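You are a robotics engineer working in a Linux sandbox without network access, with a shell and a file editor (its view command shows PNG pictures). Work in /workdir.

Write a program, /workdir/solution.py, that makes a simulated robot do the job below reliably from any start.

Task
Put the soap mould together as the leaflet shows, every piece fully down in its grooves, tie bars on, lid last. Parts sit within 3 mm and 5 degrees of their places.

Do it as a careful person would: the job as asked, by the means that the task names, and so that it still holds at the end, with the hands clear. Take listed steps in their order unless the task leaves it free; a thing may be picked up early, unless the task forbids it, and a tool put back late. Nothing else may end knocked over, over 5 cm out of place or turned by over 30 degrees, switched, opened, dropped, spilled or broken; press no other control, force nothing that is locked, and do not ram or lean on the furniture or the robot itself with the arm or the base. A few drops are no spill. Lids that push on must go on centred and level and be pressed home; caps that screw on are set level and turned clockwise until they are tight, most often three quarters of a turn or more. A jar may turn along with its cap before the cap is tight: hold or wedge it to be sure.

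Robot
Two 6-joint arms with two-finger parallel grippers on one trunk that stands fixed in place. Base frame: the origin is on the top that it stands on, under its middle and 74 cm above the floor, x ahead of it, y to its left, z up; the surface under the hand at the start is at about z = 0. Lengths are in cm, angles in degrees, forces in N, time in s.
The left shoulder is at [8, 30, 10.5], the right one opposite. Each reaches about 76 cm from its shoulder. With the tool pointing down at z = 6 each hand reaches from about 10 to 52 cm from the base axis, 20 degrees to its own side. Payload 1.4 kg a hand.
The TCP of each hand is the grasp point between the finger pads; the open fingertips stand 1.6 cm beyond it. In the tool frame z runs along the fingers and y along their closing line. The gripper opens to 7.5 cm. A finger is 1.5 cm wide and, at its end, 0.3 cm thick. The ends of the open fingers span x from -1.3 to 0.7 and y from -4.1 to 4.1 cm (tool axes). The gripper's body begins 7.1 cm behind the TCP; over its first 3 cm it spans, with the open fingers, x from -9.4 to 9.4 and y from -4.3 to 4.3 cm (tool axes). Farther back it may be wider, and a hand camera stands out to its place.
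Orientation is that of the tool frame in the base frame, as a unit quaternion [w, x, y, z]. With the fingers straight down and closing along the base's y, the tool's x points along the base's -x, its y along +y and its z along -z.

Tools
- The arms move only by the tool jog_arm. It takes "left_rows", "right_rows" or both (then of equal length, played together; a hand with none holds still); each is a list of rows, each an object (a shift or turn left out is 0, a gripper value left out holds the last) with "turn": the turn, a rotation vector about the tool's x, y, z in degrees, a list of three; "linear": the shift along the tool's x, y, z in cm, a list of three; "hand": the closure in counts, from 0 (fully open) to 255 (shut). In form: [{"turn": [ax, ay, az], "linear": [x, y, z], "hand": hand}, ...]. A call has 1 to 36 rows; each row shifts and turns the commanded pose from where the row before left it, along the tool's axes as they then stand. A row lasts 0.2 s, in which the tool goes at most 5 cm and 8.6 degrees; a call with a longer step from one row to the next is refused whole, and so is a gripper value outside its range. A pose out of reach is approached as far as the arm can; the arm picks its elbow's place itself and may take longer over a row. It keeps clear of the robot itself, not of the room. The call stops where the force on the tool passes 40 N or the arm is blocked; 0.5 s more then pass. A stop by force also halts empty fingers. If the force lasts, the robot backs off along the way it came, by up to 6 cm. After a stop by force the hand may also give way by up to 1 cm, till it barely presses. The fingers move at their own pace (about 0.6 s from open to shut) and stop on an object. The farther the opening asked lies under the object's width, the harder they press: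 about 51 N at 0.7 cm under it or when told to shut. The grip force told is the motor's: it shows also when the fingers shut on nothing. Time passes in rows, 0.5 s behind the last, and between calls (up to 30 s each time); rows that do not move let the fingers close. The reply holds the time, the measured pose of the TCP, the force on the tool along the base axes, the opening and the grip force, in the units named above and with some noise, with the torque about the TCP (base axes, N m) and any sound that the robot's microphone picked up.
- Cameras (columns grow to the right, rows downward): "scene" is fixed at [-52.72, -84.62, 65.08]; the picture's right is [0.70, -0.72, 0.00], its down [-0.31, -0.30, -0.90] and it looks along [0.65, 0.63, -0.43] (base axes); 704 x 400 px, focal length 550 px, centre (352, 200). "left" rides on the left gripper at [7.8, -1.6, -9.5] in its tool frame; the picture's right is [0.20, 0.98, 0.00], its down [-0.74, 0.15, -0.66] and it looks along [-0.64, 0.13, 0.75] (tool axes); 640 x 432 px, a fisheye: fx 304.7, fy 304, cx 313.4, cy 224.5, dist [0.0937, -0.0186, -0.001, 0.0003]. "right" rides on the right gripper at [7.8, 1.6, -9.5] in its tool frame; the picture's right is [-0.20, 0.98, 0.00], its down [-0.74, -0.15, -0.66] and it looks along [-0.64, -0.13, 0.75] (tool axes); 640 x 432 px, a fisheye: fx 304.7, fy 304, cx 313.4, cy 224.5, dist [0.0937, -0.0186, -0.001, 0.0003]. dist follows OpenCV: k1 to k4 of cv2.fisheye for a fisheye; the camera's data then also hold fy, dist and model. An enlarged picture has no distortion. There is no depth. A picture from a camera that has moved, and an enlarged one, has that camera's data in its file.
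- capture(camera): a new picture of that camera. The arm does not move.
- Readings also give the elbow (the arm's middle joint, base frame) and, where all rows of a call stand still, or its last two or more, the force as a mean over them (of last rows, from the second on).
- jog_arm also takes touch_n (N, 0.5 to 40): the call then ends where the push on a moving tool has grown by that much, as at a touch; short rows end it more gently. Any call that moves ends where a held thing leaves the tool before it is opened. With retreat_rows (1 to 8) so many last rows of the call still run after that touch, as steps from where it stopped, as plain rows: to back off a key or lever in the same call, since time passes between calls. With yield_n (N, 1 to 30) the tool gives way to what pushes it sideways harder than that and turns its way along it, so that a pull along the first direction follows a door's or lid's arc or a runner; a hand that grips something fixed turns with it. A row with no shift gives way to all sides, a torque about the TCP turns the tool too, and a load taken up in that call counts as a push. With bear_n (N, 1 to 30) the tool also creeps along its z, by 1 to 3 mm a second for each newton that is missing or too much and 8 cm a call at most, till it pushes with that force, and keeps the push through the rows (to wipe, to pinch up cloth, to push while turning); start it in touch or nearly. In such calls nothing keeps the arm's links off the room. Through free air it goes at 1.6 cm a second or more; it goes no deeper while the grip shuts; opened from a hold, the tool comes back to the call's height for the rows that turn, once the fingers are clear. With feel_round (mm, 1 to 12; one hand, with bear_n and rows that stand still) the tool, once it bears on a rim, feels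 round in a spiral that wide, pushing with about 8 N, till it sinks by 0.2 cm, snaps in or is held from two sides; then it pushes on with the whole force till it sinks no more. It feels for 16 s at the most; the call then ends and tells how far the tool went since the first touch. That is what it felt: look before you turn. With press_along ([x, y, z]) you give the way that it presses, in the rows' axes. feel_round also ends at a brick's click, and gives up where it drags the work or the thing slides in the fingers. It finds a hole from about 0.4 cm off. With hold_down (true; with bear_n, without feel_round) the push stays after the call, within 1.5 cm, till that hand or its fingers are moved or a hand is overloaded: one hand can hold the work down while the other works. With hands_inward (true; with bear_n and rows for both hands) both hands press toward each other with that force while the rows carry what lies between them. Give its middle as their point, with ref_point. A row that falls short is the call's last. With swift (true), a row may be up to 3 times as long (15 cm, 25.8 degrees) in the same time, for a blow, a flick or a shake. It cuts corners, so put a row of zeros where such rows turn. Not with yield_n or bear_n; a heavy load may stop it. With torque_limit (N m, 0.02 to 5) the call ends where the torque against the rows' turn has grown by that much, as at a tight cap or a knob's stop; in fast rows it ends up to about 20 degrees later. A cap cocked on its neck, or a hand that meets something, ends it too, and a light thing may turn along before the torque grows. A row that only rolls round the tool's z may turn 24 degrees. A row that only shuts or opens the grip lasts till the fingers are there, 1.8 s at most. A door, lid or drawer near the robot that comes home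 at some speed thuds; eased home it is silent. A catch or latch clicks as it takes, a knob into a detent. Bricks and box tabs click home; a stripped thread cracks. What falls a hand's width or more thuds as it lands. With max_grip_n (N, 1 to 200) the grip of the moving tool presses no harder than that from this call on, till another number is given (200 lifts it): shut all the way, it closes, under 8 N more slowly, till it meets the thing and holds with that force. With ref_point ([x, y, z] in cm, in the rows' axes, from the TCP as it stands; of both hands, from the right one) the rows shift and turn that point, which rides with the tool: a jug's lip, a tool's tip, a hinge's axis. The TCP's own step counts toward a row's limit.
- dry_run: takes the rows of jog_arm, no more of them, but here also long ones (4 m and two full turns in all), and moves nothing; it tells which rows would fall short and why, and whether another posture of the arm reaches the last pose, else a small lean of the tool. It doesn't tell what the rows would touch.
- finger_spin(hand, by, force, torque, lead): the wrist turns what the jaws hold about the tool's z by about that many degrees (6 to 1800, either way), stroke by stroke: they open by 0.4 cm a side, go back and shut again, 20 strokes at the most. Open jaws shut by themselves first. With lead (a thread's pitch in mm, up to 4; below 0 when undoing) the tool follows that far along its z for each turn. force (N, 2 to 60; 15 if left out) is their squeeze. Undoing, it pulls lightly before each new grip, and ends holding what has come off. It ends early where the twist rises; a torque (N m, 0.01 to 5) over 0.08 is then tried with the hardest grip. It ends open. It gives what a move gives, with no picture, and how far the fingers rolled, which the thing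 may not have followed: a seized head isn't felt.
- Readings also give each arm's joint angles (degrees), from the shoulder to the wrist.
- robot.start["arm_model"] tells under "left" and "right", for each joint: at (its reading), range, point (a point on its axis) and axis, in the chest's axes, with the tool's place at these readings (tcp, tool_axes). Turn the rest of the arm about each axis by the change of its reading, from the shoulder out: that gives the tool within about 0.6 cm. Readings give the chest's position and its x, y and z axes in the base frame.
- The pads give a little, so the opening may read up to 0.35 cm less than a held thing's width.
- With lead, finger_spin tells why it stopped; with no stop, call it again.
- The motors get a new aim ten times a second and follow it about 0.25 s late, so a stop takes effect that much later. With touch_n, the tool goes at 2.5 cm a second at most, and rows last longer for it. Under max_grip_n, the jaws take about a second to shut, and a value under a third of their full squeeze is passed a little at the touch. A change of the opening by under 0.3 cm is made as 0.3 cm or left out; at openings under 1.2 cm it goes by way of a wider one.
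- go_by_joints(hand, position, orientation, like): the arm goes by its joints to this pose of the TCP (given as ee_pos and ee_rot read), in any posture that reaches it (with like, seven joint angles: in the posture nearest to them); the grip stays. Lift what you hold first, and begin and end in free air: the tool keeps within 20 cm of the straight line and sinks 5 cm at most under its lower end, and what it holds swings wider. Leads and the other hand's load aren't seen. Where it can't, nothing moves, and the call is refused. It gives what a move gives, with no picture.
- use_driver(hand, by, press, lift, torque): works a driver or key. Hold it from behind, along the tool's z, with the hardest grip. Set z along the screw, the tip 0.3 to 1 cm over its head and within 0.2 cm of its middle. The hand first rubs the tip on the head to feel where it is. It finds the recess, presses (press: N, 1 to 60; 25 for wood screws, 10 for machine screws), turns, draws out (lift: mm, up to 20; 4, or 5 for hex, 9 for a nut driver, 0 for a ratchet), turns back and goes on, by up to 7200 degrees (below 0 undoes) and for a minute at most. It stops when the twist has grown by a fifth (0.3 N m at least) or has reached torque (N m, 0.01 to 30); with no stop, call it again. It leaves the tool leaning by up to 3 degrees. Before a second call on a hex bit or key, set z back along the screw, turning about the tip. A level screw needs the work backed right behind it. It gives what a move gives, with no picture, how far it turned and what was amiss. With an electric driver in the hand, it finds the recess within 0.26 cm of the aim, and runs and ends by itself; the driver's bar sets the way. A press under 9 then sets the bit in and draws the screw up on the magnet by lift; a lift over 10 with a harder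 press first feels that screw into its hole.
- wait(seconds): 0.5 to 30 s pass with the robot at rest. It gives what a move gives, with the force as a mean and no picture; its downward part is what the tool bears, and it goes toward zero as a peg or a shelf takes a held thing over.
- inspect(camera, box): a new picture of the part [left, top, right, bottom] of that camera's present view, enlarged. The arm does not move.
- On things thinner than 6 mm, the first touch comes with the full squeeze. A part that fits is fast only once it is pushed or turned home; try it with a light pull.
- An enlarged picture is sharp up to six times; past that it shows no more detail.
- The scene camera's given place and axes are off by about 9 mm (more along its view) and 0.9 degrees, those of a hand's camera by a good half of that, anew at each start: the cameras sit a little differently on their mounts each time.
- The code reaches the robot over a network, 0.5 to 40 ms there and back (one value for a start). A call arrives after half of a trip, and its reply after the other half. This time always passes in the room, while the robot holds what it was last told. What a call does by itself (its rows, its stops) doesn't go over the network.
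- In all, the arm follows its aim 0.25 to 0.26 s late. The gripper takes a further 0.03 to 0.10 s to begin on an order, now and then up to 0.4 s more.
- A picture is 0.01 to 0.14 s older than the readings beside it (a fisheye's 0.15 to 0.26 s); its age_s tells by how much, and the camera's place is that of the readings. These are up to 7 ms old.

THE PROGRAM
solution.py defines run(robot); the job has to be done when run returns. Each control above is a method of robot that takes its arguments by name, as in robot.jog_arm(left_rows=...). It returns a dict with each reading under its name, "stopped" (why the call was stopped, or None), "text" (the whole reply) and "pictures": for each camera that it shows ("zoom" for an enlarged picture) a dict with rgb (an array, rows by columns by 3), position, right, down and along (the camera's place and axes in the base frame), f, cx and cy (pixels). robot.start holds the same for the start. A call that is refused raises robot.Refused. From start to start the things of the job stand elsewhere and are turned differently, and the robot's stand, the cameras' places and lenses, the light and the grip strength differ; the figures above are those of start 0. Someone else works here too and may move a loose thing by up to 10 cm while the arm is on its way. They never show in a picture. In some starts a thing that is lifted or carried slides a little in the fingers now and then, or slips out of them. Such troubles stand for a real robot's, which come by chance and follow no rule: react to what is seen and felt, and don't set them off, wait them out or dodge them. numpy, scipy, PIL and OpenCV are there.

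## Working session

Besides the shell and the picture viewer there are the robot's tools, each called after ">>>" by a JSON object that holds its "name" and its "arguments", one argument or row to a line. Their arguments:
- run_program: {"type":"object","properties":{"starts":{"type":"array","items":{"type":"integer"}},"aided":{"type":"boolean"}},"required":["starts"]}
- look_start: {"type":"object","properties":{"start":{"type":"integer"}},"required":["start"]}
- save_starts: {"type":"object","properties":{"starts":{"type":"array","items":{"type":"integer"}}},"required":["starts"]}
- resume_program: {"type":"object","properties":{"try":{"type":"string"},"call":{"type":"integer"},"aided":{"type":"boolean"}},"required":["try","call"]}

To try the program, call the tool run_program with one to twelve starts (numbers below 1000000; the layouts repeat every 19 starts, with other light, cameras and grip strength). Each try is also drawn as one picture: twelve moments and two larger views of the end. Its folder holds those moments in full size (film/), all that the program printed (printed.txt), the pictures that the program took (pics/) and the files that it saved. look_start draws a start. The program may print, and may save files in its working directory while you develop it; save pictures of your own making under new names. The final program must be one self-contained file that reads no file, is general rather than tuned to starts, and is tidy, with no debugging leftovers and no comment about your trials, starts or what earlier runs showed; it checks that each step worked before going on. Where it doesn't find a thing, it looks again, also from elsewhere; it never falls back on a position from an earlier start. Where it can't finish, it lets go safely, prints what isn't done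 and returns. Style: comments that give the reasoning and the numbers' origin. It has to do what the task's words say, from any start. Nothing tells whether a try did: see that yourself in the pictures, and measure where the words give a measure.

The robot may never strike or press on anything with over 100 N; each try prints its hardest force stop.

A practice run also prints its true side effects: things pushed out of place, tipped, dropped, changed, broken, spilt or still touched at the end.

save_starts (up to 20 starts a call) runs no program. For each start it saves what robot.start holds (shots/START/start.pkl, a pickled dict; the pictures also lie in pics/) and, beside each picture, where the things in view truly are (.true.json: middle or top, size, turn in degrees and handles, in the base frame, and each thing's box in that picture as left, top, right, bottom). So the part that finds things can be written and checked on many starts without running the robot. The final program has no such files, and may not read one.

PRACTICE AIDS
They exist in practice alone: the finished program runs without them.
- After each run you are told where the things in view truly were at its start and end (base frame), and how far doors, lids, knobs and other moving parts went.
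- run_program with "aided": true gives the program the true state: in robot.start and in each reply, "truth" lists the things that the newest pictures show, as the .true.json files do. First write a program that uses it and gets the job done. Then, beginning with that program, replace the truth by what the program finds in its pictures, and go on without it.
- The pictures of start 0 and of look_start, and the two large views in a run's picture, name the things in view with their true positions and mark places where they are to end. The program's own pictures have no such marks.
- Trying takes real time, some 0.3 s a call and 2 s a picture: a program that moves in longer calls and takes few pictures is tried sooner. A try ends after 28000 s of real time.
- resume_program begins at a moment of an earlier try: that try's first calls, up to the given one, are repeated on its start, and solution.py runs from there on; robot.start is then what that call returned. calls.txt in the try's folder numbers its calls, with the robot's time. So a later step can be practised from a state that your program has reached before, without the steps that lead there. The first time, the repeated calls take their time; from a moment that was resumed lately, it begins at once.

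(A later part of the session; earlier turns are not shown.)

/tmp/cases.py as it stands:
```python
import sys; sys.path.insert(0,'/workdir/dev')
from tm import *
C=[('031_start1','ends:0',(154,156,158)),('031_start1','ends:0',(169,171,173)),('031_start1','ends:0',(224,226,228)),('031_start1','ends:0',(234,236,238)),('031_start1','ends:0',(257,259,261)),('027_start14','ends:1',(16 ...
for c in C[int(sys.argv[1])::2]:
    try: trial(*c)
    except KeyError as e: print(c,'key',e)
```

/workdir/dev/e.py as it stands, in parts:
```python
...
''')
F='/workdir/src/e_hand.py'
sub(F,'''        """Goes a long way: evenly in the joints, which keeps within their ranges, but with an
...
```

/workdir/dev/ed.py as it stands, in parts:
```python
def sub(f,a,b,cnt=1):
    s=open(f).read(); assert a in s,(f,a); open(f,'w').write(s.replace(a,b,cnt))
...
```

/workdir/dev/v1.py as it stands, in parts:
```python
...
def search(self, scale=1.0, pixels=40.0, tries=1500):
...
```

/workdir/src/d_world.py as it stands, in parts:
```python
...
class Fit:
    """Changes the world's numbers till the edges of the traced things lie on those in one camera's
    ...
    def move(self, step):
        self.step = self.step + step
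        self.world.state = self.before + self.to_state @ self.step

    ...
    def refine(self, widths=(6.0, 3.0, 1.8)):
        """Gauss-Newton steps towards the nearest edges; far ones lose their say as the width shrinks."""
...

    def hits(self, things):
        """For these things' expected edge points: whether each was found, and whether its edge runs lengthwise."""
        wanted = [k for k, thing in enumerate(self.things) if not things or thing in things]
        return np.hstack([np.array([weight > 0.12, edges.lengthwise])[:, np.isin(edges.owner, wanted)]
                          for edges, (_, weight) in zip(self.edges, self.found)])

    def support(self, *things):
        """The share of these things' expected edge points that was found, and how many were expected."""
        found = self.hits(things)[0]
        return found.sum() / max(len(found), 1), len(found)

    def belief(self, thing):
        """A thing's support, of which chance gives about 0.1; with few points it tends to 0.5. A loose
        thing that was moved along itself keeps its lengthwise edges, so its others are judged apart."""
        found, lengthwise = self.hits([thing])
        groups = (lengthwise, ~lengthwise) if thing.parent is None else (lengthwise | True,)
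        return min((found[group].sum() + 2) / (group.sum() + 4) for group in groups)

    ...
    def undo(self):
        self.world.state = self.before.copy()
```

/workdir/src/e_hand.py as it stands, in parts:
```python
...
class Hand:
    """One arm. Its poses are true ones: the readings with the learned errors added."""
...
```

```bash
cd /workdir && cat src/j_job.py src/z_run.py; cat dev/sv.py; cat dev/b2.sh; cat dev/cases.py; cat /tmp/runs.txt; cat dev/mk.sh
```

```text
# ---------------------------------------------------------------- the job

# Here the sides point away from the left shoulder and the cross pieces away from the right one.
# Lowering a part then moves only joints that don't shift it across its groove.
BEST_PLACE = shift(27, 6) @ turn(z=-32)
POLE_RADIUS = 5.0  # the foot of the robot's trunk


class Job(Handling):
    # ---- the base

    def base_room(self, place):
        """The least distance of the base in this place from other things, the trunk and the arms' feet."""
        outline = self.base.shape.points[::25] * [1, 1, 0]
        points = apply(place, np.vstack([outline + z * UP for z in (0.7, 2.0)]))
        feet = [(np.zeros(2), POLE_RADIUS), (self.left.points[0, :2], 9.0), (self.right.points[0, :2], 9.0)]
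        return min(self.world.room(points, self.base.family()), LEAFLET_X + 4 - points[:, 0].max(),
                   *[np.linalg.norm(points[:, :2] - middle, axis=1).min() - radius for middle, radius in feet])

    def workable(self, place):
        plates = [place @ shift(x, 0, z) @ turn(z=90) @ turn(y=slant) @ plate_grasp(self.ends[0])
                  for x in (-PIN_X, PIN_X) for z, slant in ((BASE_SIZE[2], 0), (MOULD_TOP + 2, 10), (SKY, 0))]
        sides = [place @ shift(0, y, z) @ turn(y=4) @ SIDE_GRASP for y in (-GROOVE_Y, GROOVE_Y) for z in (0, SKY + 1)]
        return self.right.reaches(*plates) and self.left.reaches(*sides)

    def choose_place(self):
        """The place nearest to the best one that the base can be slid to."""
        def cost(place):
            distance, angle = gap(place, BEST_PLACE)
            return distance + angle / 3
        now = upright(self.base.pose)
        if cost(now) < 4 and self.workable(now):
            return now
        places = [shift(x, y) @ BEST_PLACE @ turn(z=angle) for x in np.arange(-6, 7, 1.5) for y in np.arange(-9, 7, 1.5)
                  for angle in range(-24, 45, 4)]
        least = min(self.base_room(now), 2.0) - 0.3
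        for place in sorted(places, key=cost):
            if (self.base_room(place) > 2.5 and all(self.base_room(blend(now, place, k / 8)) > least for k in range(1, 8))
                    and self.workable(place)):
                return place
        return now

    def bring_base(self):
        """Slides the base, held by a rim, to where both arms work well on it."""
        base = self.base
        for _ in range(5):
            if abs(wrap(heading(base.pose) - heading(BEST_PLACE))) > 90:  # both its ends are alike
                base.put(None, base.pose @ HALF_TURN, spread(0.3, 0.3, 0.02, 0.1, 0.1, 1))
            goal = self.choose_place()
            if gap(base.pose, goal)[0] < 1.5 and gap(base.pose, goal)[1] < 4:
                break
            rim = (GROOVE_Y + (SIDE_SIZE[1] + PLAY) / 2 + BASE_SIZE[1] / 2) / 2
            ways = [(hand, shift(0, y, 3.2) @ flip @ aimed(0)) for hand in (self.left, self.right)
                    for y in (-rim, rim) for flip in (STILL, HALF_TURN)]

            def strain(way):
                solved = [way[0].solve(blend(base.pose, goal, share) @ way[1], margin=5) for share in (0, 0.5, 1)]
                return sum(1000 * miss for _, miss in solved) + max(abs(joints[5]) for joints, _ in solved)
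            hand, grasp = min(ways, key=strain)
            if self.approach(hand, base, grasp, 3.2):
                self.drag(hand, goal)
            else:
                self.find_again(hand, base)
            self.park(hand)
        if not self.workable(upright(base.pose)):
            raise Trouble('the base could not be brought within reach of both arms')

    def drag(self, hand, goal):
        """Friction holds the soft arm back by centimetres, so its command is led by what it lags."""
        base, lead = self.base, np.zeros(6)
        hand.grip(0)
        grasp = inv(base.pose) @ hand.pose
        for step in range(40 * (hand.opening > 1)):
            distance, angle = gap(base.pose, goal)
            if distance < 1 and angle < 2.5:
                break
            wanted = hand.solve(blend(base.pose, goal, 1 / max(distance / 1.5, angle / 4, 1)) @ grasp, hand.joints)[0]
            stopped = hand.send([hand.chain(joints + lead)[0] for joints in ((hand.joints + wanted) / 2, wanted)], rest=0)
            lead = 0.95 * (lead + 0.7 * (wanted - hand.joints))
            base.put(None, upright(hand.pose @ inv(grasp)), spread(0.5, 0.5, 0.03, 0.3, 0.3, 3))
            if stopped or hand.opening < 1:
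                break
            if step % 3 == 2:
                hand.look()
                grasp = upright(inv(base.pose) @ hand.pose @ inv(grasp)) @ grasp
        hand.relax()
        hand.grip(3.2)
        self.go(hand, shift(z=8) @ hand.pose)
        base.loosen(spread(0.5, 0.5, 0, 0, 0, 3))
        if not hand.look().confirms(base):
            self.find_again(hand, base)

    # ---- the pieces

    def across(self, x, z):
        """The seat of a cross piece: between the tops of the two sides as they now stand."""
        near, far = sorted((apply(side.pose, (x * np.sign(side.local[0, 0]), 0, SIDE_SIZE[2])) for side in self.sides),
                           key=lambda point: apply(inv(self.base.pose), point)[1])
        return shift(*(near + far)[:2] / 2, z) @ turn(z=np.arctan2(*(far - near)[1::-1]) / DEG)

    def sits(self, hand, part, place):
        """Whether a part that was let go has its place on the base. One picture may mistake a height
        for a distance, so where it says no, the hand looks from two more places."""
        left, here = inv(self.base.pose) @ part.pose, hand.pose
        for aside in (0, 5, -5):
            if aside:
                self.fly(hand, self.raised(hand, here @ shift(y=aside)))
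            part.put(self.base, place, spread(0.15, 0.1, 0.05, 1, 0.3, 0.7))
            fit = self.look_at_mould(hand)
            self.reconsider(self.watcher or hand, fit.pictures[0], part, [left, shift(z=1) @ place], spread(0.3, 0.15, 0.5, 1.5, 3, 1))
            distance, angle = gap(place, part.local)
            if fit.confirms(part) and distance < 0.4 and angle < 3.5 and standoff(part, inv(place) @ part.local) < 0.25:
                return True
        return False

    def fit(self, hand, parts, take, spare, seat, half, enter):
        """Takes one of some alike parts, puts it in and makes sure that it sits right, or else does it again."""
        def on_base(part):
            return part.known and (np.abs(apply(inv(self.base.pose) @ part.pose, part.shape.middle)) < np.divide(BASE_SIZE, 2))[:2].all()
        parts = [part for part in parts if part not in self.done]
        for attempt in range(5):
            try:
                if not hand.held:  # a part that lies wrongly on the mould is in the way of all others
                    take(hand, list(filter(on_base, parts)) or parts, spare)
                part, seating = hand.held, Seating(self, hand, seat, half, attempt)
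                if not enter(seating):
                    raise Jam(f'the {part.name} would not go in')
                # A part that sticks is let go all the same: pulling it would bring the mould up with it.
                seating.down()
            except Jam as jam:
                print('Trying again:', jam)
                self.rise(hand)
                continue
            except Slip as slip:
                print('Trying again:', slip)
                self.park(self.other(hand))
                self.find_again(hand, slip.part)
                continue
            place = inv(self.base.pose) @ seat() @ seating.flip
            self.release(hand, spare)
            if self.sits(hand, part, place):
                return self.done.add(part)
            print(f'Trying again: the {part.name} does not sit right')
        raise Trouble(f'the {parts[0].name} could not be put in')

    def fit_side(self):
        def groove():  # its slots have to face the middle
            return self.base.pose @ shift(0, -GROOVE_Y * np.sign(self.left.held.local[0, 0]), GROOVE_FLOOR)
        self.fit(self.left, self.sides, self.take_thin, 2.2, groove, SIDE_SIZE[0] / 2, seat_side)

    def fit_plate(self, plates, x):
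        self.fit(self.right, plates, self.take_thin, 1.8, partial(self.across, x, BASE_SIZE[2]), END_SIZE[0] / 2, seat_plate)

    def tie_grasp(self, tie, x):
        """A grasp for a bar as it lies, or None. Far out the wrist has to roll towards the arm.
        Near its own foot it can't lean ahead, and then may not reach over the mould."""
        top = top_face(tie)

        def grasps(alongs, leans):
            return [top @ flip @ shift(along, 0, -0.6) @ turn(x=roll) @ shift(z=z) @ aimed(lean)
                    for roll in (0, 8, -8, 16, -16) for along in alongs for z in (1.2, 1.6)
                    for lean in leans for flip in (STILL, HALF_TURN)]
        grasp = self.best_grasp(self.right, tie, grasps((0, -1.5, 1.5, -3, 3), (20, 14, 28)), 1.6, self.tie_places(x))
        if grasp is None:
            grasp = self.best_grasp(self.right, tie, grasps((0, 2.5, -2.5, 4.5, -4.5), (10, 0, -8)), 1.6)
        return grasp

    def tie_places(self, x):
        return [self.across(x, MOULD_TOP) @ flip for flip in (STILL, HALF_TURN)]

    def take_tie(self, x, hand, ties, spare):
        """A bar that comes up on edge, or in a grasp that won't do, is laid on the rack and taken again."""
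        for _ in range(3):
            self.take(hand, ties, lambda tie: self.tie_grasp(tie, x), spare)
            tie = hand.held
            if not by_edges(tie) and self.delivers(hand, inv(tie.local), self.tie_places(x)):
                return
            # Let go 50 degrees over, a bar on edge is well past the 34 at which it balances.
            self.put_back(hand, 50 * by_edges(tie))
            ties = [tie]
        raise Trouble('the tie bar could not be taken flat')

    def fit_tie(self, x):
        self.seek(self.right, self.ties, [[self.outlook(self.right, -12)]])
        self.fit(self.right, self.ties, partial(self.take_tie, x), 1.6, partial(self.across, x, MOULD_TOP), GROOVE_Y, seat_tie)

    def fit_lid(self):
        # Held crosswise, the lid leaves the camera a view of both tie bars. The fingertips go down to 3 mm over it.
        grasps = [flip @ turn(z=angle) @ shift(z=3.45) @ aimed(lean) for lean in (15, 25)
                  for angle in (-70, -50, -30, -10, 10, 30, 50, 70) for flip in (STILL, HALF_TURN)]

        def seat():
            return self.base.pose @ shift(z=MOULD_TOP - PLUG_SIZE[2])

        def take(hand, lids, spare):
            self.take(hand, lids, lambda lid: self.best_grasp(hand, lid, grasps, spare, [seat(), seat() @ HALF_TURN]), spare)
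        self.fit(self.left, [self.lid], take, 3.0, seat, LID_SIZE[0] / 2, seat_lid)

    def steps(self):
        """The leaflet's steps in their order, each with its name."""
        return [('finding the parts', self.survey), ('placing the base', self.bring_base),
                *[('side', self.fit_side)] * 2,
                ('clearing the left hand', partial(self.park, self.left)),
                *[('end board', partial(self.fit_plate, self.ends, x)) for x in (-END_X, END_X)],
                *[('divider', partial(self.fit_plate, self.dividers, k * SLOT_PITCH)) for k in range(-2, 3)],
                *[('tie bar', partial(self.fit_tie, x)) for x in (-PIN_X, PIN_X)],
                ('clearing the right hand', partial(self.park, self.right)),
                ('lid', self.fit_lid),
                *[(f'clearing the {hand.side} hand', partial(self.park, hand)) for hand in (self.left, self.right)]]

    def let_go(self, hand):
        """Puts down what the hand holds, and takes it out of the way."""
        hand.relax()
        if hand.held:
            self.put_back(hand, 0)
        hand.grip(min(hand.opening + 1, FULL_OPENING))
        self.park(hand)


def run(robot):
    job = Job(robot)
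    steps = job.steps()
    for k, (name, step) in enumerate(steps):
        try:
            step()
        except (Trouble, robot.Refused) as trouble:
            print(f'Stopped, because {trouble}. Not done:', ', '.join(name for name, _ in steps[k:]))
            break
    else:
        print('The soap mould is put together.')
        return
    for hand in (job.left, job.right):
        try:
            job.let_go(hand)
        except (Trouble, robot.Refused) as trouble:
            print(f'The {hand.side} hand could not be cleared, because {trouble}.')
# replay the first calls with the present code
from lib import *
class Loose(Replay):
    def __getattr__(s,name):
        def f(**k):
            if name=='dry_run': return {'text':''}
            if name=='jog_arm':
                if s.L[s.n+1][0]=='jog_arm': s.n+=1; s.last=s.n
                return s.reply(s.last)
            while s.L[s.n+1][0]!=name: s.n+=1
            s.n+=1
            if s.n>s.upto or s.L[s.n][1]['camera']!=k['camera']: raise Done()
            return s.reply(s.n)
        return f
from replay import Done
OUT=[]
_look=Hand.look
def look(h,*a,**k):
    fit=_look(h,*a,**k); drop=''.join(t.name[:2] for t in h.world.known() if t not in fit.traced and t.paint!='grip')
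    OUT.append('%d:%.2f/%d w%.0f x%.0f%s'%(h.robot.n,*fit.support(),fit.width,np.linalg.norm(fit.step),' '+drop if drop else '')); SAVE and cv2.imwrite('/tmp/v_%s_%d.png'%(run[4:],h.robot.n),overlay(fit,0,1)); return fit
SAVE=1
Hand.look=look
for run in sys.argv[2:]:
    R=Loose(run,int(sys.argv[1])); OUT.clear(); job=Job(R)
    try:
        for n,s in job.steps(): s()
    except Done: pass
    except Trouble as t: OUT.append(str(t))
    print(run[4:],' | '.join(OUT),flush=True)
cd /workdir/dev; (OMP_NUM_THREADS=1 python3 bench.py a "$@" & OMP_NUM_THREADS=1 python3 bench.py b "$@"; wait)
# collect wide-prior looks with their best solutions
import sys
runs=sys.argv[2:]; out=sys.argv[1]; sys.argv=sys.argv[:1]+['0']
exec(open('sv.py').read().split('OUT=[]')[0])
CASES=[]
def agree(h,pictures,traced):
    w=h.world; s0=w.state.copy(); best=None; snap=snapshot(job)
    f=Fit(w,h.camera,pictures,traced).search(); wide=f.width; f.undo()
    rng=np.random.default_rng(1)
    for k in range(10 if wide>2.8 else 1):
        f=Fit(w,h.camera,pictures,traced); f.move(rng.standard_normal(len(f.step))*(k>0)); f.search().refine(); sh,c=f.support()
        m=c*(sh-.5)-.3*f.step@f.step
        if best is None or m>best[0]: best=m,f,w.state.copy()
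        f.undo()
    w.state=best[2]; f=best[1]
    if wide>2.8 and f.support()[1]>=150 and f.support()[0]>.75: CASES.append((run,h.robot.n,snap,best[2].copy(),f.support(),wide))
    return f
Hand.agree=agree
for run in runs:
    R=Loose(run,18); job=Job(R)
    try:
        for n,s in job.steps(): s()
    except (Done,Trouble): pass
pickle.dump(CASES,open(out,'wb')); print(len(CASES))
024_start10
024_start5
026_start0
026_start12
026_start15
026_start18
026_start7
027_start11
027_start13
027_start14
027_start16
027_start17
031_start1
032_start3
032_start8
033_start6
034_start2
035_start4
035_start9
036_start100
036_start101
036_start102
036_start103
036_start105
036_start113
#!/bin/bash
cd /workdir; cat src/[a-z]_*.py dev/tools.py dev/harness.py "$@" > solution.py; python3 -m py_compile solution.py && wc -l solution.py
```

```bash
cd /workdir/dev && cat bench.py; cat v1.py | head -60; cat lib.py
```

```text
from lib import *
if len(sys.argv)>3: exec(open(sys.argv[3]).read())
C=pickle.load(open(f'/workdir/dev/cases_{sys.argv[1]}.pkl','rb')); N=int(sys.argv[2]); jobs={}; res=[]; t0=time.process_time()
for ci,(run,n,snap,sol,sup,wide) in enumerate(C):
    if run not in jobs: R=Replay(run); jobs={run:(R,Job(Fake(R.start)))}
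    R,job=jobs[run]; w=job.world; restore(job,snap); side=R.L[n][1]['camera']; h=getattr(job,side); p=Picture(R.reply(n)['pictures'][side])
    if not job.base.known: continue
    w.state=sol.copy(); want=inv(h.camera.pose)@job.base.pose
    e,V=np.linalg.eigh(w.cover); A=V*np.sqrt(np.maximum(e,0)); rng=np.random.default_rng(ci)
    for k in range(N):
        w.state=sol+1.2*A@rng.standard_normal(len(sol))
        f=h.agree([p],[t for t in w.known() if t.paint!='grip']); d,a=gap(want,inv(h.camera.pose)@job.base.pose)
        ok=d<.5 and a<1 and f.support()[0]>sup[0]-.06 and f.support()[1]>.85*sup[1]
        res.append((wide>15,ok,job.base in f.traced))
res=np.array(res)
for g in(1,0): r=res[res[:,0]==g]; print('wide' if g else 'mid',len(r),'bad',(~r[:,1]).sum(),'of which accepted',(~r[:,1]&r[:,2]).sum(),end='; ')
print('cpu %.2f'%((time.process_time()-t0)/len(res)))
import os
MIX=float(os.environ.get('MIX',.5)); ROUNDS=int(os.environ.get('ROUNDS',8)); CAPB=float(os.environ.get('CAPB',10)); REACH=int(os.environ.get('REACH',60)); LAM=float(os.environ.get('LAM',20)); DIV=float(os.environ.get('DIV',2.5))
def search(self, scale=1.0, pixels=40.0, tries=1500):
        reach = REACH
        edges = [Edges(p, *self.poses(p), self.things, self.traced, reach, 12.0) for p in self.pictures]
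        evidence = np.vstack([e.score for e in edges])
        if len(evidence) < 10:
            return self
        slope = np.vstack([e.offsets(*self.poses(e.picture))[1] for e in edges]) @ self.to_twists
        lever = (slope * np.linalg.solve(slope.T @ slope + LAM * np.eye(slope.shape[1]), slope.T).T).sum(1)
        say = (1-MIX) / len(slope) + MIX*lever / lever.sum()
        _, sizes, axes = np.linalg.svd(slope * np.sqrt(say)[:, None], full_matrices=False)
        scale = np.minimum(scale, pixels / np.maximum(sizes[:9], 1e-9))
        self.width = np.linalg.norm(scale * sizes[:9])
        if self.width < 1.5:  # the refining reaches that far by itself
            return self
        axes = axes[:9]
        slope, start = slope @ axes.T, axes @ self.step
        random, rows = np.random.default_rng(0), np.arange(len(slope))[:, None]
        mean, cover = np.zeros(len(axes)), np.diag(scale ** 2)
        for blur in np.geomspace(np.clip(self.width / DIV, 1.5, CAPB), 1.0, ROUNDS):
            offsets = np.arange(-int(2.5 * blur), int(2.5 * blur) + 1)
            padded = np.pad(evidence, ((0, 0), (len(offsets) // 2 + 1,) * 2))
            score = np.max([padded[:, i:i + 2 * reach + 3] * np.exp(-0.5 * (o / blur) ** 2)
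                            for i, o in enumerate(offsets)], 0)
            steps = mean + random.standard_normal((tries, len(mean))) @ np.linalg.cholesky(cover).T
            at = np.clip(np.rint(slope @ steps.T) + reach + 1, 0, 2 * reach + 2).astype(int)
            total = 60 * say @ score[rows, at] - 0.1 * np.square((steps + start) / scale).sum(1)
            best = steps[np.argsort(-total)[:tries // 20]]
            mean, cover = best.mean(0), 0.8 * np.cov(best.T) + 0.2 * cover
        self.move(mean @ axes)
        return self
Fit.search=search
import glob,pickle,sys,os,json,time
for f in sorted(glob.glob('/workdir/src/[a-y]_*.py')): exec(compile(open(f).read(),f,'exec'))
exec(open('/workdir/dev/tools.py').read())
def montage(ims,cols,out='/workdir/pics/m.png'):
    h=max(i.shape[0] for i in ims); w=max(i.shape[1] for i in ims); L=[]
    for i in ims:
        c=np.zeros((h,w,3),np.uint8); c[:i.shape[0],:i.shape[1]]=i; L.append(c)
    while len(L)%cols: L.append(np.zeros((h,w,3),np.uint8))
    cv2.imwrite(out,np.vstack([np.hstack(L[r:r+cols]) for r in range(0,len(L),cols)]))
class Fake:
    def __init__(s,start): s.start=start
sys.path.insert(0,'/workdir/dev')
from replay import Replay
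def opened(run):
    R=Replay(run); job=Job(Fake(R.start)); S=pickle.load(open(R.dir+'/snaps.pkl','rb'))
    def at(n):
        restore(job,S[n]); side=R.L[n][1]['camera']; return getattr(job,side),Picture(R.reply(n)['pictures'][side])
    return R,job,S,at
def scatter(panels,cols,w=420,h=320,out='/workdir/pics/m.png'):
    ims=[]
    for title,x,y,c,lim in panels:
        im=np.full((h,w,3),255,np.uint8); x=np.asarray(x,float); y=np.asarray(y,float)
        x0,x1,y0,y1=lim if lim else (x.min(),x.max()+1e-9,y.min(),y.max()+1e-9)
        X=lambda v:int((v-x0)/(x1-x0)*(w-40)+35); Y=lambda v:int(h-20-(v-y0)/(y1-y0)*(h-40))
        for v in np.linspace(x0,x1,5): cv2.line(im,(X(v),20),(X(v),h-20),(215,215,215)); cv2.putText(im,'%.3g'%v,(X(v)-12,h-6),0,.35,(0,0,0))
        for v in np.linspace(y0,y1,5): cv2.line(im,(35,Y(v)),(w,Y(v)),(215,215,215)); cv2.putText(im,'%.3g'%v,(0,Y(v)+3),0,.35,(0,0,0))
        C=[(200,0,0),(0,0,220),(0,150,0),(150,150,150),(200,0,200),(0,160,200)]
        for a,b,k in zip(x,y,c if c is not None else [0]*len(x)):
            if np.isfinite(a+b): cv2.circle(im,(X(np.clip(a,x0,x1)),Y(np.clip(b,y0,y1))),1,C[int(k)%6],-1)
        cv2.putText(im,title,(40,14),0,.45,(0,0,0)); ims.append(im)
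    montage(ims,cols,out)
```

```bash
cd /workdir/dev && cat > v2.py <<'E'
import os
K=int(os.environ.get('K',6)); WMIN=float(os.environ.get('WMIN',8)); SP=float(os.environ.get('SP',1.0)); SC=float(os.environ.get('SC',1.0))
def agree(self, pictures, traced):
        while True:
            fit = Fit(self.world, self.camera, pictures, traced).search().refine()
            def merit():
                share,count=fit.support()
                return count*(share-0.5)-0.3*fit.step@fit.step
            random=np.random.default_rng(0)
            if fit.width>WMIN:
                results=[(merit(),fit.step)]
                for k in range(K):
                    fit.move((max(results,key=lambda r:r[0])[1] if k%2 else SP*random.standard_normal(len(fit.step)))-fit.step)
                    fit.search(SC).refine()
                    results.append((merit(),fit.step))
                fit.move(max(results,key=lambda r:r[0])[1]-fit.step)
                fit.refine((3.0,1.8))
            elif fit.support()[0] < 0.6 and traced:
                first = fit.support()[0], fit.step
                fit.move(-fit.step)
                if fit.search(2.5).refine().support()[0] < first[0]:
                    fit.move(first[1] - fit.step)
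                    fit.refine((3.0, 1.8))
            wrong = [thing for thing in traced if fit.belief(thing) < 0.3]
            if not wrong:
                return fit
            fit.undo()
            traced = [thing for thing in traced if thing not in wrong]
Hand.agree=agree
E
time bash b2.sh 5 v2.py
```

```text
wide 55 bad 5 of which accepted 5; mid 100 bad 1 of which accepted 1; cpu 0.66
wide 60 bad 10 of which accepted 9; mid 140 bad 2 of which accepted 2; cpu 0.57
real	1m56.640s
user	3m37.400s
sys	0m0.610s
```

```bash
cd /workdir/dev && sed -e 's|        res.append((wide>15,ok,job.base in f.traced))|        res.append((wide>15,ok,job.base in f.traced)); t=to_twist(inv(want)@inv(h.camera.pose)@job.base.pose)\n        if not ok: print(run,n,side,"w%.0f"%wide,"ref %.2f/%d"%sup,"got %.2f/%d"%f.support(),"x%.1f"%np.linalg.norm(f.step),np.round(t[:3],1),np.round(t[3:]/DEG,1))|' bench.py > bench2.py && (OMP_NUM_THREADS=1 python3 bench2.py a 5 v2.py & OMP_NUM_THREADS=1 python3 bench2.py b 5 v2.py; wait)
```

```text
026_start0 8 right w20 ref 0.80/328 got 0.79/310 x3.4 [ 0.3  0.5 -0.3] [0.5 0.2 0.2]
026_start12 8 right w20 ref 0.95/314 got 0.94/305 x2.5 [-0.3  0.7 -0.5] [ 0.7 -0.1 -0. ]
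026_start12 8 right w20 ref 0.95/314 got 0.94/305 x3.0 [-0.4  0.9 -0.6] [1.  0.2 0.3]
027_start11 10 right w6 ref 0.86/244 got 0.79/239 x3.0 [ 1.6  0.1 -0. ] [ 0.1 -0.2 -0.3]
027_start16 8 right w20 ref 0.84/383 got 0.78/370 x5.7 [ 0.1  0.1 -0.1] [ 0.2  0.  -0. ]
027_start17 8 right w20 ref 0.90/284 got 0.90/270 x3.1 [ 0.6  0.6 -0.4] [0.5 0.3 0.4]
wide 55 bad 5 of which accepted 5; mid 100 bad 1 of which accepted 1; cpu 0.65
032_start3 10 right w20 ref 0.93/350 got 0.94/350 x3.7 [-1.1 -0.1  0.1] [ 0.  -0.9 -1.1]
032_start3 10 right w20 ref 0.93/350 got 0.92/346 x4.1 [ 0.3  0.4 -0.3] [0.5 0.1 0.1]
032_start3 10 right w20 ref 0.93/350 got 0.93/339 x3.2 [ 0.3  0.4 -0.3] [ 0.5  0.  -0. ]
032_start3 10 right w20 ref 0.93/350 got 0.84/356 x3.6 [-0.6 -0.8  0.6] [-0.7 -0.6 -0.8]
032_start3 12 right w6 ref 1.00/153 got 1.00/153 x1.5 [ 0.2  0.4 -0.3] [ 0.4 -0.1 -0.2]
033_start6 8 right w20 ref 0.90/318 got 0.96/301 x3.1 [ 1.2  0.6 -0.5] [0.7 0.6 0.6]
034_start2 8 right w19 ref 0.80/372 got 0.86/380 x4.2 [-0.3  1.  -0.7] [1.1 0.4 0.5]
034_start2 8 right w19 ref 0.80/372 got 0.85/371 x4.2 [-0.2  0.8 -0.5] [ 0.7 -0.1 -0.1]
035_start4 10 right w5 ref 0.93/177 got 0.98/178 x2.1 [ 0.5  0.2 -0.2] [0.5 0.4 0.3]
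036_start101 8 right w20 ref 0.86/307 got 0.95/295 x5.5 [ 1.2  0.7 -0.7] [1.1 0.3 0.4]
036_start101 8 right w20 ref 0.86/307 got 0.96/51 x2.2 [ 1.3  0.7 -0.6] [ 0.4 -0.2  0.3]
036_start101 8 right w20 ref 0.86/307 got 0.96/294 x4.3 [ 1.   0.6 -0.5] [0.8 0.2 0.3]
wide 60 bad 10 of which accepted 9; mid 140 bad 2 of which accepted 2; cpu 0.56
```

```bash
cd /workdir && cat > /tmp/e1.py <<'E'
import sys; sys.path.insert(0,'/workdir/dev')
from ed import *
sub('d_world.py','''    def hits(self, things):''','''    def explore(self):
        """Searches and refines. A search sees edges only across their first places, so a wide one (over
        8 pixels) is begun again, by turns from chance places and from the best so far. One that
        leaves much unexplained is begun again with more doubt."""
        def result():
            share, count = self.support()
            return count * (share - 0.5) - 0.3 * self.step @ self.step, self.step

        def best():
            return max(results, key=lambda result: result[0])[1]
        self.search().refine()
        if self.width > 8:
            results, random = [result()], np.random.default_rng(0)
            for k in range(6):
                self.move((best() if k % 2 else random.standard_normal(len(self.step))) - self.step)
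                self.search().refine()
                results.append(result())
            self.move(best() - self.step)
            self.refine((3.0, 1.8))
        elif self.support()[0] < 0.6 and self.traced:
            share, step = self.support()[0], self.step
            self.move(-step)
            if self.search(2.5).refine().support()[0] < share:
                self.move(step - self.step)
                self.refine((3.0, 1.8))
        return self

    def hits(self, things):''')
sub('e_hand.py','''            fit = Fit(self.world, self.camera, pictures, traced).search().refine()
            if fit.support()[0] < 0.6 and traced:
                first = fit.support()[0], fit.step
                fit.move(-fit.step)
                if fit.search(2.5).refine().support()[0] < first[0]:
                    fit.move(first[1] - fit.step)
                    fit.refine((3.0, 1.8))
''','''            fit = Fit(self.world, self.camera, pictures, traced).explore()
''')
E
cat dev/ed.py; python3 /tmp/e1.py; cd dev; (head -13 /tmp/runs.txt | OMP_NUM_THREADS=1 xargs python3 sv.py 18 > /tmp/a.txt 2>&1 & tail -12 /tmp/runs.txt | OMP_NUM_THREADS=1 xargs python3 sv.py 18 > /tmp/b.txt 2>&1; wait); cat /tmp/a.txt /tmp/b.txt
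```

```text
def sub(f,a,b,cnt=1):
    s=open(f).read(); assert a in s,(f,a); open(f,'w').write(s.replace(a,b,cnt))
def between(f,a,b,new):
    s=open(f).read(); i=s.index(a); j=s.index(b,i) if b else len(s); open(f,'w').write(s[:i]+new+s[j:])
start10 3:0.00/0 w0 x0 | 5:0.84/70 w7 x4 | 8:0.98/344 w19 x6 | 10:1.00/174 w5 x2 | 13:0.96/548 w5 x6 | 15:0.96/403 w2 x2 | 17:0.99/354 w3 x2
start5 3:0.00/0 w0 x0 | 5:0.00/0 w0 x0 | 8:0.97/402 w19 x3 | 10:0.98/163 w6 x2 | 13:0.94/375 w4 x2 | 15:0.89/407 w2 x2 | 17:0.92/373 w3 x1
start0 3:0.00/0 w0 x0 | 5:0.00/0 w0 x0 ba | 8:0.80/327 w20 x4 | 10:0.81/197 w6 x2 | 13:0.88/478 w6 x6 | 15:0.93/373 w2 x4 | 17:0.95/301 w3 x3
start12 3:0.00/0 w0 x0 | 5:0.71/72 w7 x2 | 8:0.84/320 w20 x3 | 10:0.85/159 w6 x1 | 13:0.93/581 w5 x3 | 15:0.95/401 w1 x3 | 17:0.95/280 w1 x1
start15 3:0.00/0 w0 x0 | 5:0.84/137 w9 x2 | 8:0.95/235 w19 x3 | 10:0.98/141 w6 x3 | the base could not be brought within reach of both arms
start18 3:0.00/0 w0 x0 | 5:0.84/67 w8 x2 | 8:0.93/347 w20 x3 | 10:0.81/178 w5 x1
start7 3:0.00/0 w0 x0 | 5:0.88/124 w8 x2
start11 3:0.00/0 w0 x0 | 5:0.51/37 w16 x1 | 8:0.69/327 w20 x4 stsi | 10:0.78/196 w6 x3 | 13:0.89/423 w3 x7 bali | 15:0.83/344 w1 x3 | 17:0.74/243 w1 x2
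start13 3:0.00/0 w0 x0 | 5:0.80/83 w7 x2
start14 3:0.00/0 w0 x0 | 5:0.85/119 w8 x4 | 8:0.92/365 w19 x3 | 10:0.96/99 w5 x3 | 13:0.92/532 w3 x8 | 15:0.91/435 w2 x4 | 17:0.91/412 w3 x3
start16 3:0.00/0 w0 x0 | 5:0.89/101 w7 x3 | 8:0.84/382 w20 x4 | 10:0.84/147 w6 x1 | 13:0.96/647 w3 x4 | 15:0.98/581 w2 x3 | 17:0.99/353 w3 x1 st
start17 3:0.00/0 w0 x0 | 5:0.83/103 w8 x2 | 8:0.89/285 w20 x3 | 10:0.92/112 w6 x2 | 13:0.89/617 w3 x5 | 15:0.90/497 w2 x3 | 17:0.94/381 w3 x3
start1 2:0.00/0 w0 x0 | 4:0.84/119 w7 x1 | 7:0.42/50 w42 x4 balisi | 9:0.83/126 w17 x5 | 12:0.90/598 w12 x6 stli | 14:0.84/338 w1 x3 | 16:0.75/210 w1 x2 si
start3 3:0.00/0 w0 x0 | 5:0.00/0 w0 x0 ba | 7:0.87/573 w3 x2 | 10:0.85/357 w20 x4 | 12:0.86/153 w6 x3 | 15:0.93/539 w7 x8 | 17:0.93/626 w2 x5
start8 3:0.00/0 w0 x0 | 5:0.76/71 w7 x2 | 8:0.96/370 w21 x4 | 10:0.88/143 w6 x2 | 13:0.93/558 w5 x5 | 15:0.89/400 w2 x2 | 17:0.94/310 w3 x1
start6 3:0.00/0 w0 x0 | 5:0.79/28 w17 x3 | 8:0.89/322 w20 x5 | 10:0.85/201 w6 x2 | 13:0.95/654 w7 x3 | 15:0.95/631 w2 x3 | 18:0.89/408 w3 x2
start2 3:0.00/0 w0 x0 | 5:0.71/100 w6 x2 | 8:0.80/373 w19 x4 | 10:0.87/214 w6 x2 | 13:0.87/582 w5 x4 | 15:0.82/506 w2 x4 | 17:0.80/475 w2 x3
start4 3:0.00/0 w0 x0 | 5:0.99/145 w7 x3 | 8:0.90/325 w19 x4 | 10:0.93/176 w5 x3 | 13:0.92/550 w4 x5 | 15:0.91/517 w2 x2 | 17:0.90/446 w3 x3
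start9 3:0.00/0 w0 x0 | 5:0.83/81 w8 x3 | 8:0.95/398 w19 x5 | 10:1.00/160 w5 x1 | 13:0.99/419 w4 x4 | 15:0.93/440 w2 x2 | 17:0.93/414 w3 x3
start100 3:0.00/0 w0 x0 | 5:0.00/0 w0 x0 | 8:0.82/429 w21 x4 | 10:0.93/129 w6 x2 | 13:0.93/419 w5 x2 | 15:0.91/418 w3 x3 | 17:0.85/411 w3 x4
start101 3:0.00/0 w0 x0 | 5:0.76/37 w7 x2 | 8:0.86/303 w20 x4 | 10:0.84/185 w6 x3 | 13:0.95/698 w5 x5 | 15:0.91/626 w2 x3 | 17:0.89/503 w3 x2
start102 3:0.00/0 w0 x0 | 5:0.87/127 w8 x2 | 8:0.94/296 w19 x6 | 10:0.97/96 w6 x3 | 13:0.90/366 w11 x5 | 15:1.00/263 w3 x1 | 17:0.86/333 w4 x0
start103 3:0.00/0 w0 x0 | 5:0.80/66 w7 x2 | 8:0.92/325 w19 x3 | 10:0.98/156 w5 x2 | 13:0.96/520 w5 x4 | 15:0.96/358 w2 x2 | 17:1.00/268 w3 x2
start105 3:0.00/0 w0 x0 | 5:0.68/40 w7 x4 | 8:0.94/338 w20 x4 | 10:0.99/171 w5 x3 | 13:0.93/609 w4 x8 | 15:0.89/365 w2 x3 | 18:0.88/325 w3 x3
start113 3:0.00/0 w0 x0 | 5:0.90/49 w8 x2 | 8:0.88/364 w19 x5 | 10:0.93/176 w5 x3 | 13:0.91/557 w7 x3 | 15:0.88/463 w2 x2 | 17:0.90/437 w3 x3Traceback (most recent call last):
  File "/tmp/e1.py", line 3, in <module>
    sub('d_world.py','''    def hits(self, things):''','''    def explore(self):
    ~~~^^^^^^^^^^^^^^^^^^^^^^^^^^^^^^^^^^^^^^^^^^^^^^^^^^^^^^^^^^^^^^^^^^^^^^^^^
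            """Searches and refines. A search sees edges only across their first places, so a wide one (over
            ^^^^^^^^^^^^^^^^^^^^^^^^^^^^^^^^^^^^^^^^^^^^^^^^^^^^^^^^^^^^^^^^^^^^^^^^^^^^^^^^^^^^^^^^^^^^^^^^
    ...<24 lines>...
    
    
        def hits(self, things):''')
        ^^^^^^^^^^^^^^^^^^^^^^^^^^^
  File "/workdir/dev/ed.py", line 2, in sub
    s=open(f).read(); assert a in s,(f,a); open(f,'w').write(s.replace(a,b,cnt))
      ~~~~^^^
FileNotFoundError: [Errno 2] No such file or directory: 'd_world.py'
```

```bash
cd /workdir/src && python3 /tmp/e1.py && cd ../dev && (head -13 /tmp/runs.txt | OMP_NUM_THREADS=1 xargs python3 sv.py 18 > /tmp/a2.txt 2>&1 & tail -12 /tmp/runs.txt | OMP_NUM_THREADS=1 xargs python3 sv.py 18 > /tmp/b2.txt 2>&1; wait); cat /tmp/a2.txt /tmp/b2.txt
```

```text
start10 3:0.00/0 w0 x0 | 5:0.84/70 w7 x4 | 8:0.99/344 w20 x6 | 10:1.00/174 w5 x2 | 13:0.95/547 w5 x6 | 15:0.96/402 w2 x2 | 17:0.98/353 w3 x2
start5 3:0.00/0 w0 x0 | 5:0.00/0 w0 x0 | 8:0.97/403 w20 x3 | 10:0.98/163 w6 x2 | 13:0.94/375 w4 x2 | 15:0.89/409 w2 x2 | 17:0.92/372 w3 x1
start0 3:0.00/0 w0 x0 | 5:0.00/0 w0 x0 ba | 8:0.80/322 w20 x4 | 10:0.81/197 w6 x2 | 13:0.88/478 w6 x6 | 15:0.93/373 w2 x4 | 17:0.95/301 w3 x3
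start12 3:0.00/0 w0 x0 | 5:0.71/72 w7 x2 | 8:0.95/310 w19 x3 | 10:1.00/157 w6 x2 | 13:0.93/585 w5 x5 | 15:0.95/404 w1 x3 | 17:0.94/274 w1 x2
start15 3:0.00/0 w0 x0 | 5:0.84/137 w9 x2 | 8:0.94/235 w19 x3 | 10:0.98/141 w6 x3 | the base could not be brought within reach of both arms
start18 3:0.00/0 w0 x0 | 5:0.84/67 w8 x2 | 8:0.93/347 w19 x3 | 10:0.81/177 w5 x1
start7 3:0.00/0 w0 x0 | 5:0.88/125 w8 x2
start11 3:0.00/0 w0 x0 | 5:0.51/37 w16 x1 | 8:0.86/345 w19 x5 | 10:0.85/243 w6 x4 | 13:0.94/662 w5 x5 | 15:0.90/581 w2 x3 | 17:0.87/501 w3 x2
start13 3:0.00/0 w0 x0 | 5:0.80/83 w7 x2
start14 3:0.00/0 w0 x0 | 5:0.85/119 w8 x4 | 8:0.92/367 w20 x3 | 10:0.96/99 w5 x2 | 13:0.91/528 w3 x8 | 15:0.91/434 w2 x4 | 17:0.90/410 w3 x3
start16 3:0.00/0 w0 x0 | 5:0.89/101 w7 x3 | 8:0.84/386 w20 x4 | 10:0.84/147 w6 x1 | 13:0.96/647 w3 x4 | 15:0.98/582 w2 x3 | 17:0.99/352 w3 x1 st
start17 3:0.00/0 w0 x0 | 5:0.83/103 w8 x2 | 8:0.89/285 w20 x3 | 10:0.93/110 w6 x2 | 13:0.89/614 w3 x5 | 15:0.90/499 w2 x3 | 17:0.95/379 w3 x4
start1 2:0.00/0 w0 x0 | 4:0.84/119 w7 x1 | 7:0.91/322 w19 x5 | 9:0.83/127 w5 x1 | 12:0.91/675 w10 x4 | 14:0.90/544 w2 x3 | 16:0.89/452 w3 x3
start3 3:0.00/0 w0 x0 | 5:0.00/0 w0 x0 ba | 7:0.87/573 w3 x2 | 10:0.93/348 w20 x4 | 12:0.99/153 w6 x3 | 15:0.93/537 w7 x9 | 17:0.92/625 w2 x4
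start8 3:0.00/0 w0 x0 | 5:0.76/71 w7 x2 | 8:0.96/368 w21 x4 | 10:0.88/143 w6 x2 | 13:0.93/552 w5 x4 | 15:0.89/398 w2 x2 | 17:0.95/310 w3 x1
start6 3:0.00/0 w0 x0 | 5:0.79/28 w17 x3 | 8:0.89/318 w21 x5 | 10:0.87/199 w6 x2 | 13:0.95/655 w7 x3 | 15:0.95/630 w2 x3 | 18:0.89/408 w3 x2
start2 3:0.00/0 w0 x0 | 5:0.71/100 w6 x2 | 8:0.80/368 w19 x4 | 10:0.87/215 w6 x2 | 13:0.87/581 w5 x4 | 15:0.82/503 w2 x4 | 17:0.81/475 w2 x3
start4 3:0.00/0 w0 x0 | 5:0.99/145 w7 x3 | 8:0.89/319 w19 x4 | 10:0.94/177 w5 x3 | 13:0.92/552 w4 x5 | 15:0.91/518 w2 x2 | 17:0.90/445 w3 x3
start9 3:0.00/0 w0 x0 | 5:0.83/81 w8 x3 | 8:0.96/401 w19 x5 | 10:1.00/161 w5 x1 | 13:0.99/418 w4 x4 | 15:0.94/441 w2 x2 | 17:0.93/416 w3 x3
start100 3:0.00/0 w0 x0 | 5:0.00/0 w0 x0 | 8:0.83/430 w21 x4 | 10:0.91/129 w6 x2 | 13:0.93/417 w5 x2 | 15:0.91/418 w3 x3 | 17:0.86/411 w3 x4
start101 3:0.00/0 w0 x0 | 5:0.76/37 w7 x2 | 8:0.87/304 w20 x4 | 10:0.84/184 w6 x3 | 13:0.95/698 w5 x5 | 15:0.91/627 w2 x3 | 17:0.89/501 w3 x2
start102 3:0.00/0 w0 x0 | 5:0.87/126 w8 x2 | 8:0.94/300 w19 x6 | 10:0.95/96 w6 x3 | 13:0.90/365 w11 x5 | 15:1.00/262 w3 x1 | 17:0.87/332 w4 x0
start103 3:0.00/0 w0 x0 | 5:0.80/66 w7 x2 | 8:0.93/326 w19 x3 | 10:0.98/157 w6 x2 | 13:0.96/519 w5 x5 | 15:0.96/358 w2 x2 | 17:1.00/268 w3 x2
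start105 3:0.00/0 w0 x0 | 5:0.68/40 w7 x4 | 8:0.94/340 w20 x5 | 10:0.99/171 w5 x3 | 13:0.93/609 w5 x8 | 15:0.89/364 w2 x3 | 18:0.88/324 w3 x3
start113 3:0.00/0 w0 x0 | 5:0.90/49 w8 x2 | 8:0.88/360 w19 x5 | 10:0.93/175 w5 x3 | 13:0.92/558 w7 x3 | 15:0.88/464 w2 x2 | 17:0.90/439 w3 x3
```

```bash
cd /workdir && mkdir -p old/v037 && cp src/*.py old/v037/ && bash dev/mk.sh && df -h . | tail -1 && ls | head -30 && cat dev/fin.py
```

```text
2264 solution.py
/dev/vda        252G   12G   70G  15% /
__pycache__
dev
mont.py
old
pics
runs
shots
solution.py
src
start0
# last true pose of each piece relative to the base
import sys,pickle,numpy as np
for run in sys.argv[1:]:
    L=pickle.load(open(f'/workdir/runs/{run}/log.pkl','rb')); last={}
    for i,(n,a,r) in enumerate(L):
        tr=r.get('truth') if n=='capture' else None
        if not tr: continue
        b=[o for o in tr if o['name']=='soap mould base']
        if not b: continue
        b=b[0]; y=np.radians((b['yaw']+90+30)%180-90-30); c,s=np.cos(y),np.sin(y)
        for o in tr:
            if o['name'] in('divider','end board','tie bar','grooved side','mould lid'):
                d=np.array(o['centre'])-b['centre']; p=(c*d[0]+s*d[1],-s*d[0]+c*d[1])
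                if abs(p[0])<17 and abs(p[1])<6.5 and o['centre'][2]<10.6:
                    key=(o['name'][0],int(round(p[1]/4.9)) if o['name'][0]=='g' else int(round(p[0]/4.45)))
                    last[key]=(i,p,o['centre'][2],o['tilt'])
    print(run,' '.join('%s%d:%.1f%s'%(k[0],k[1],v[2],'' if min(v[3],180-v[3])<2 else '/%d'%v[3]) for k,v in sorted(last.items())))
```

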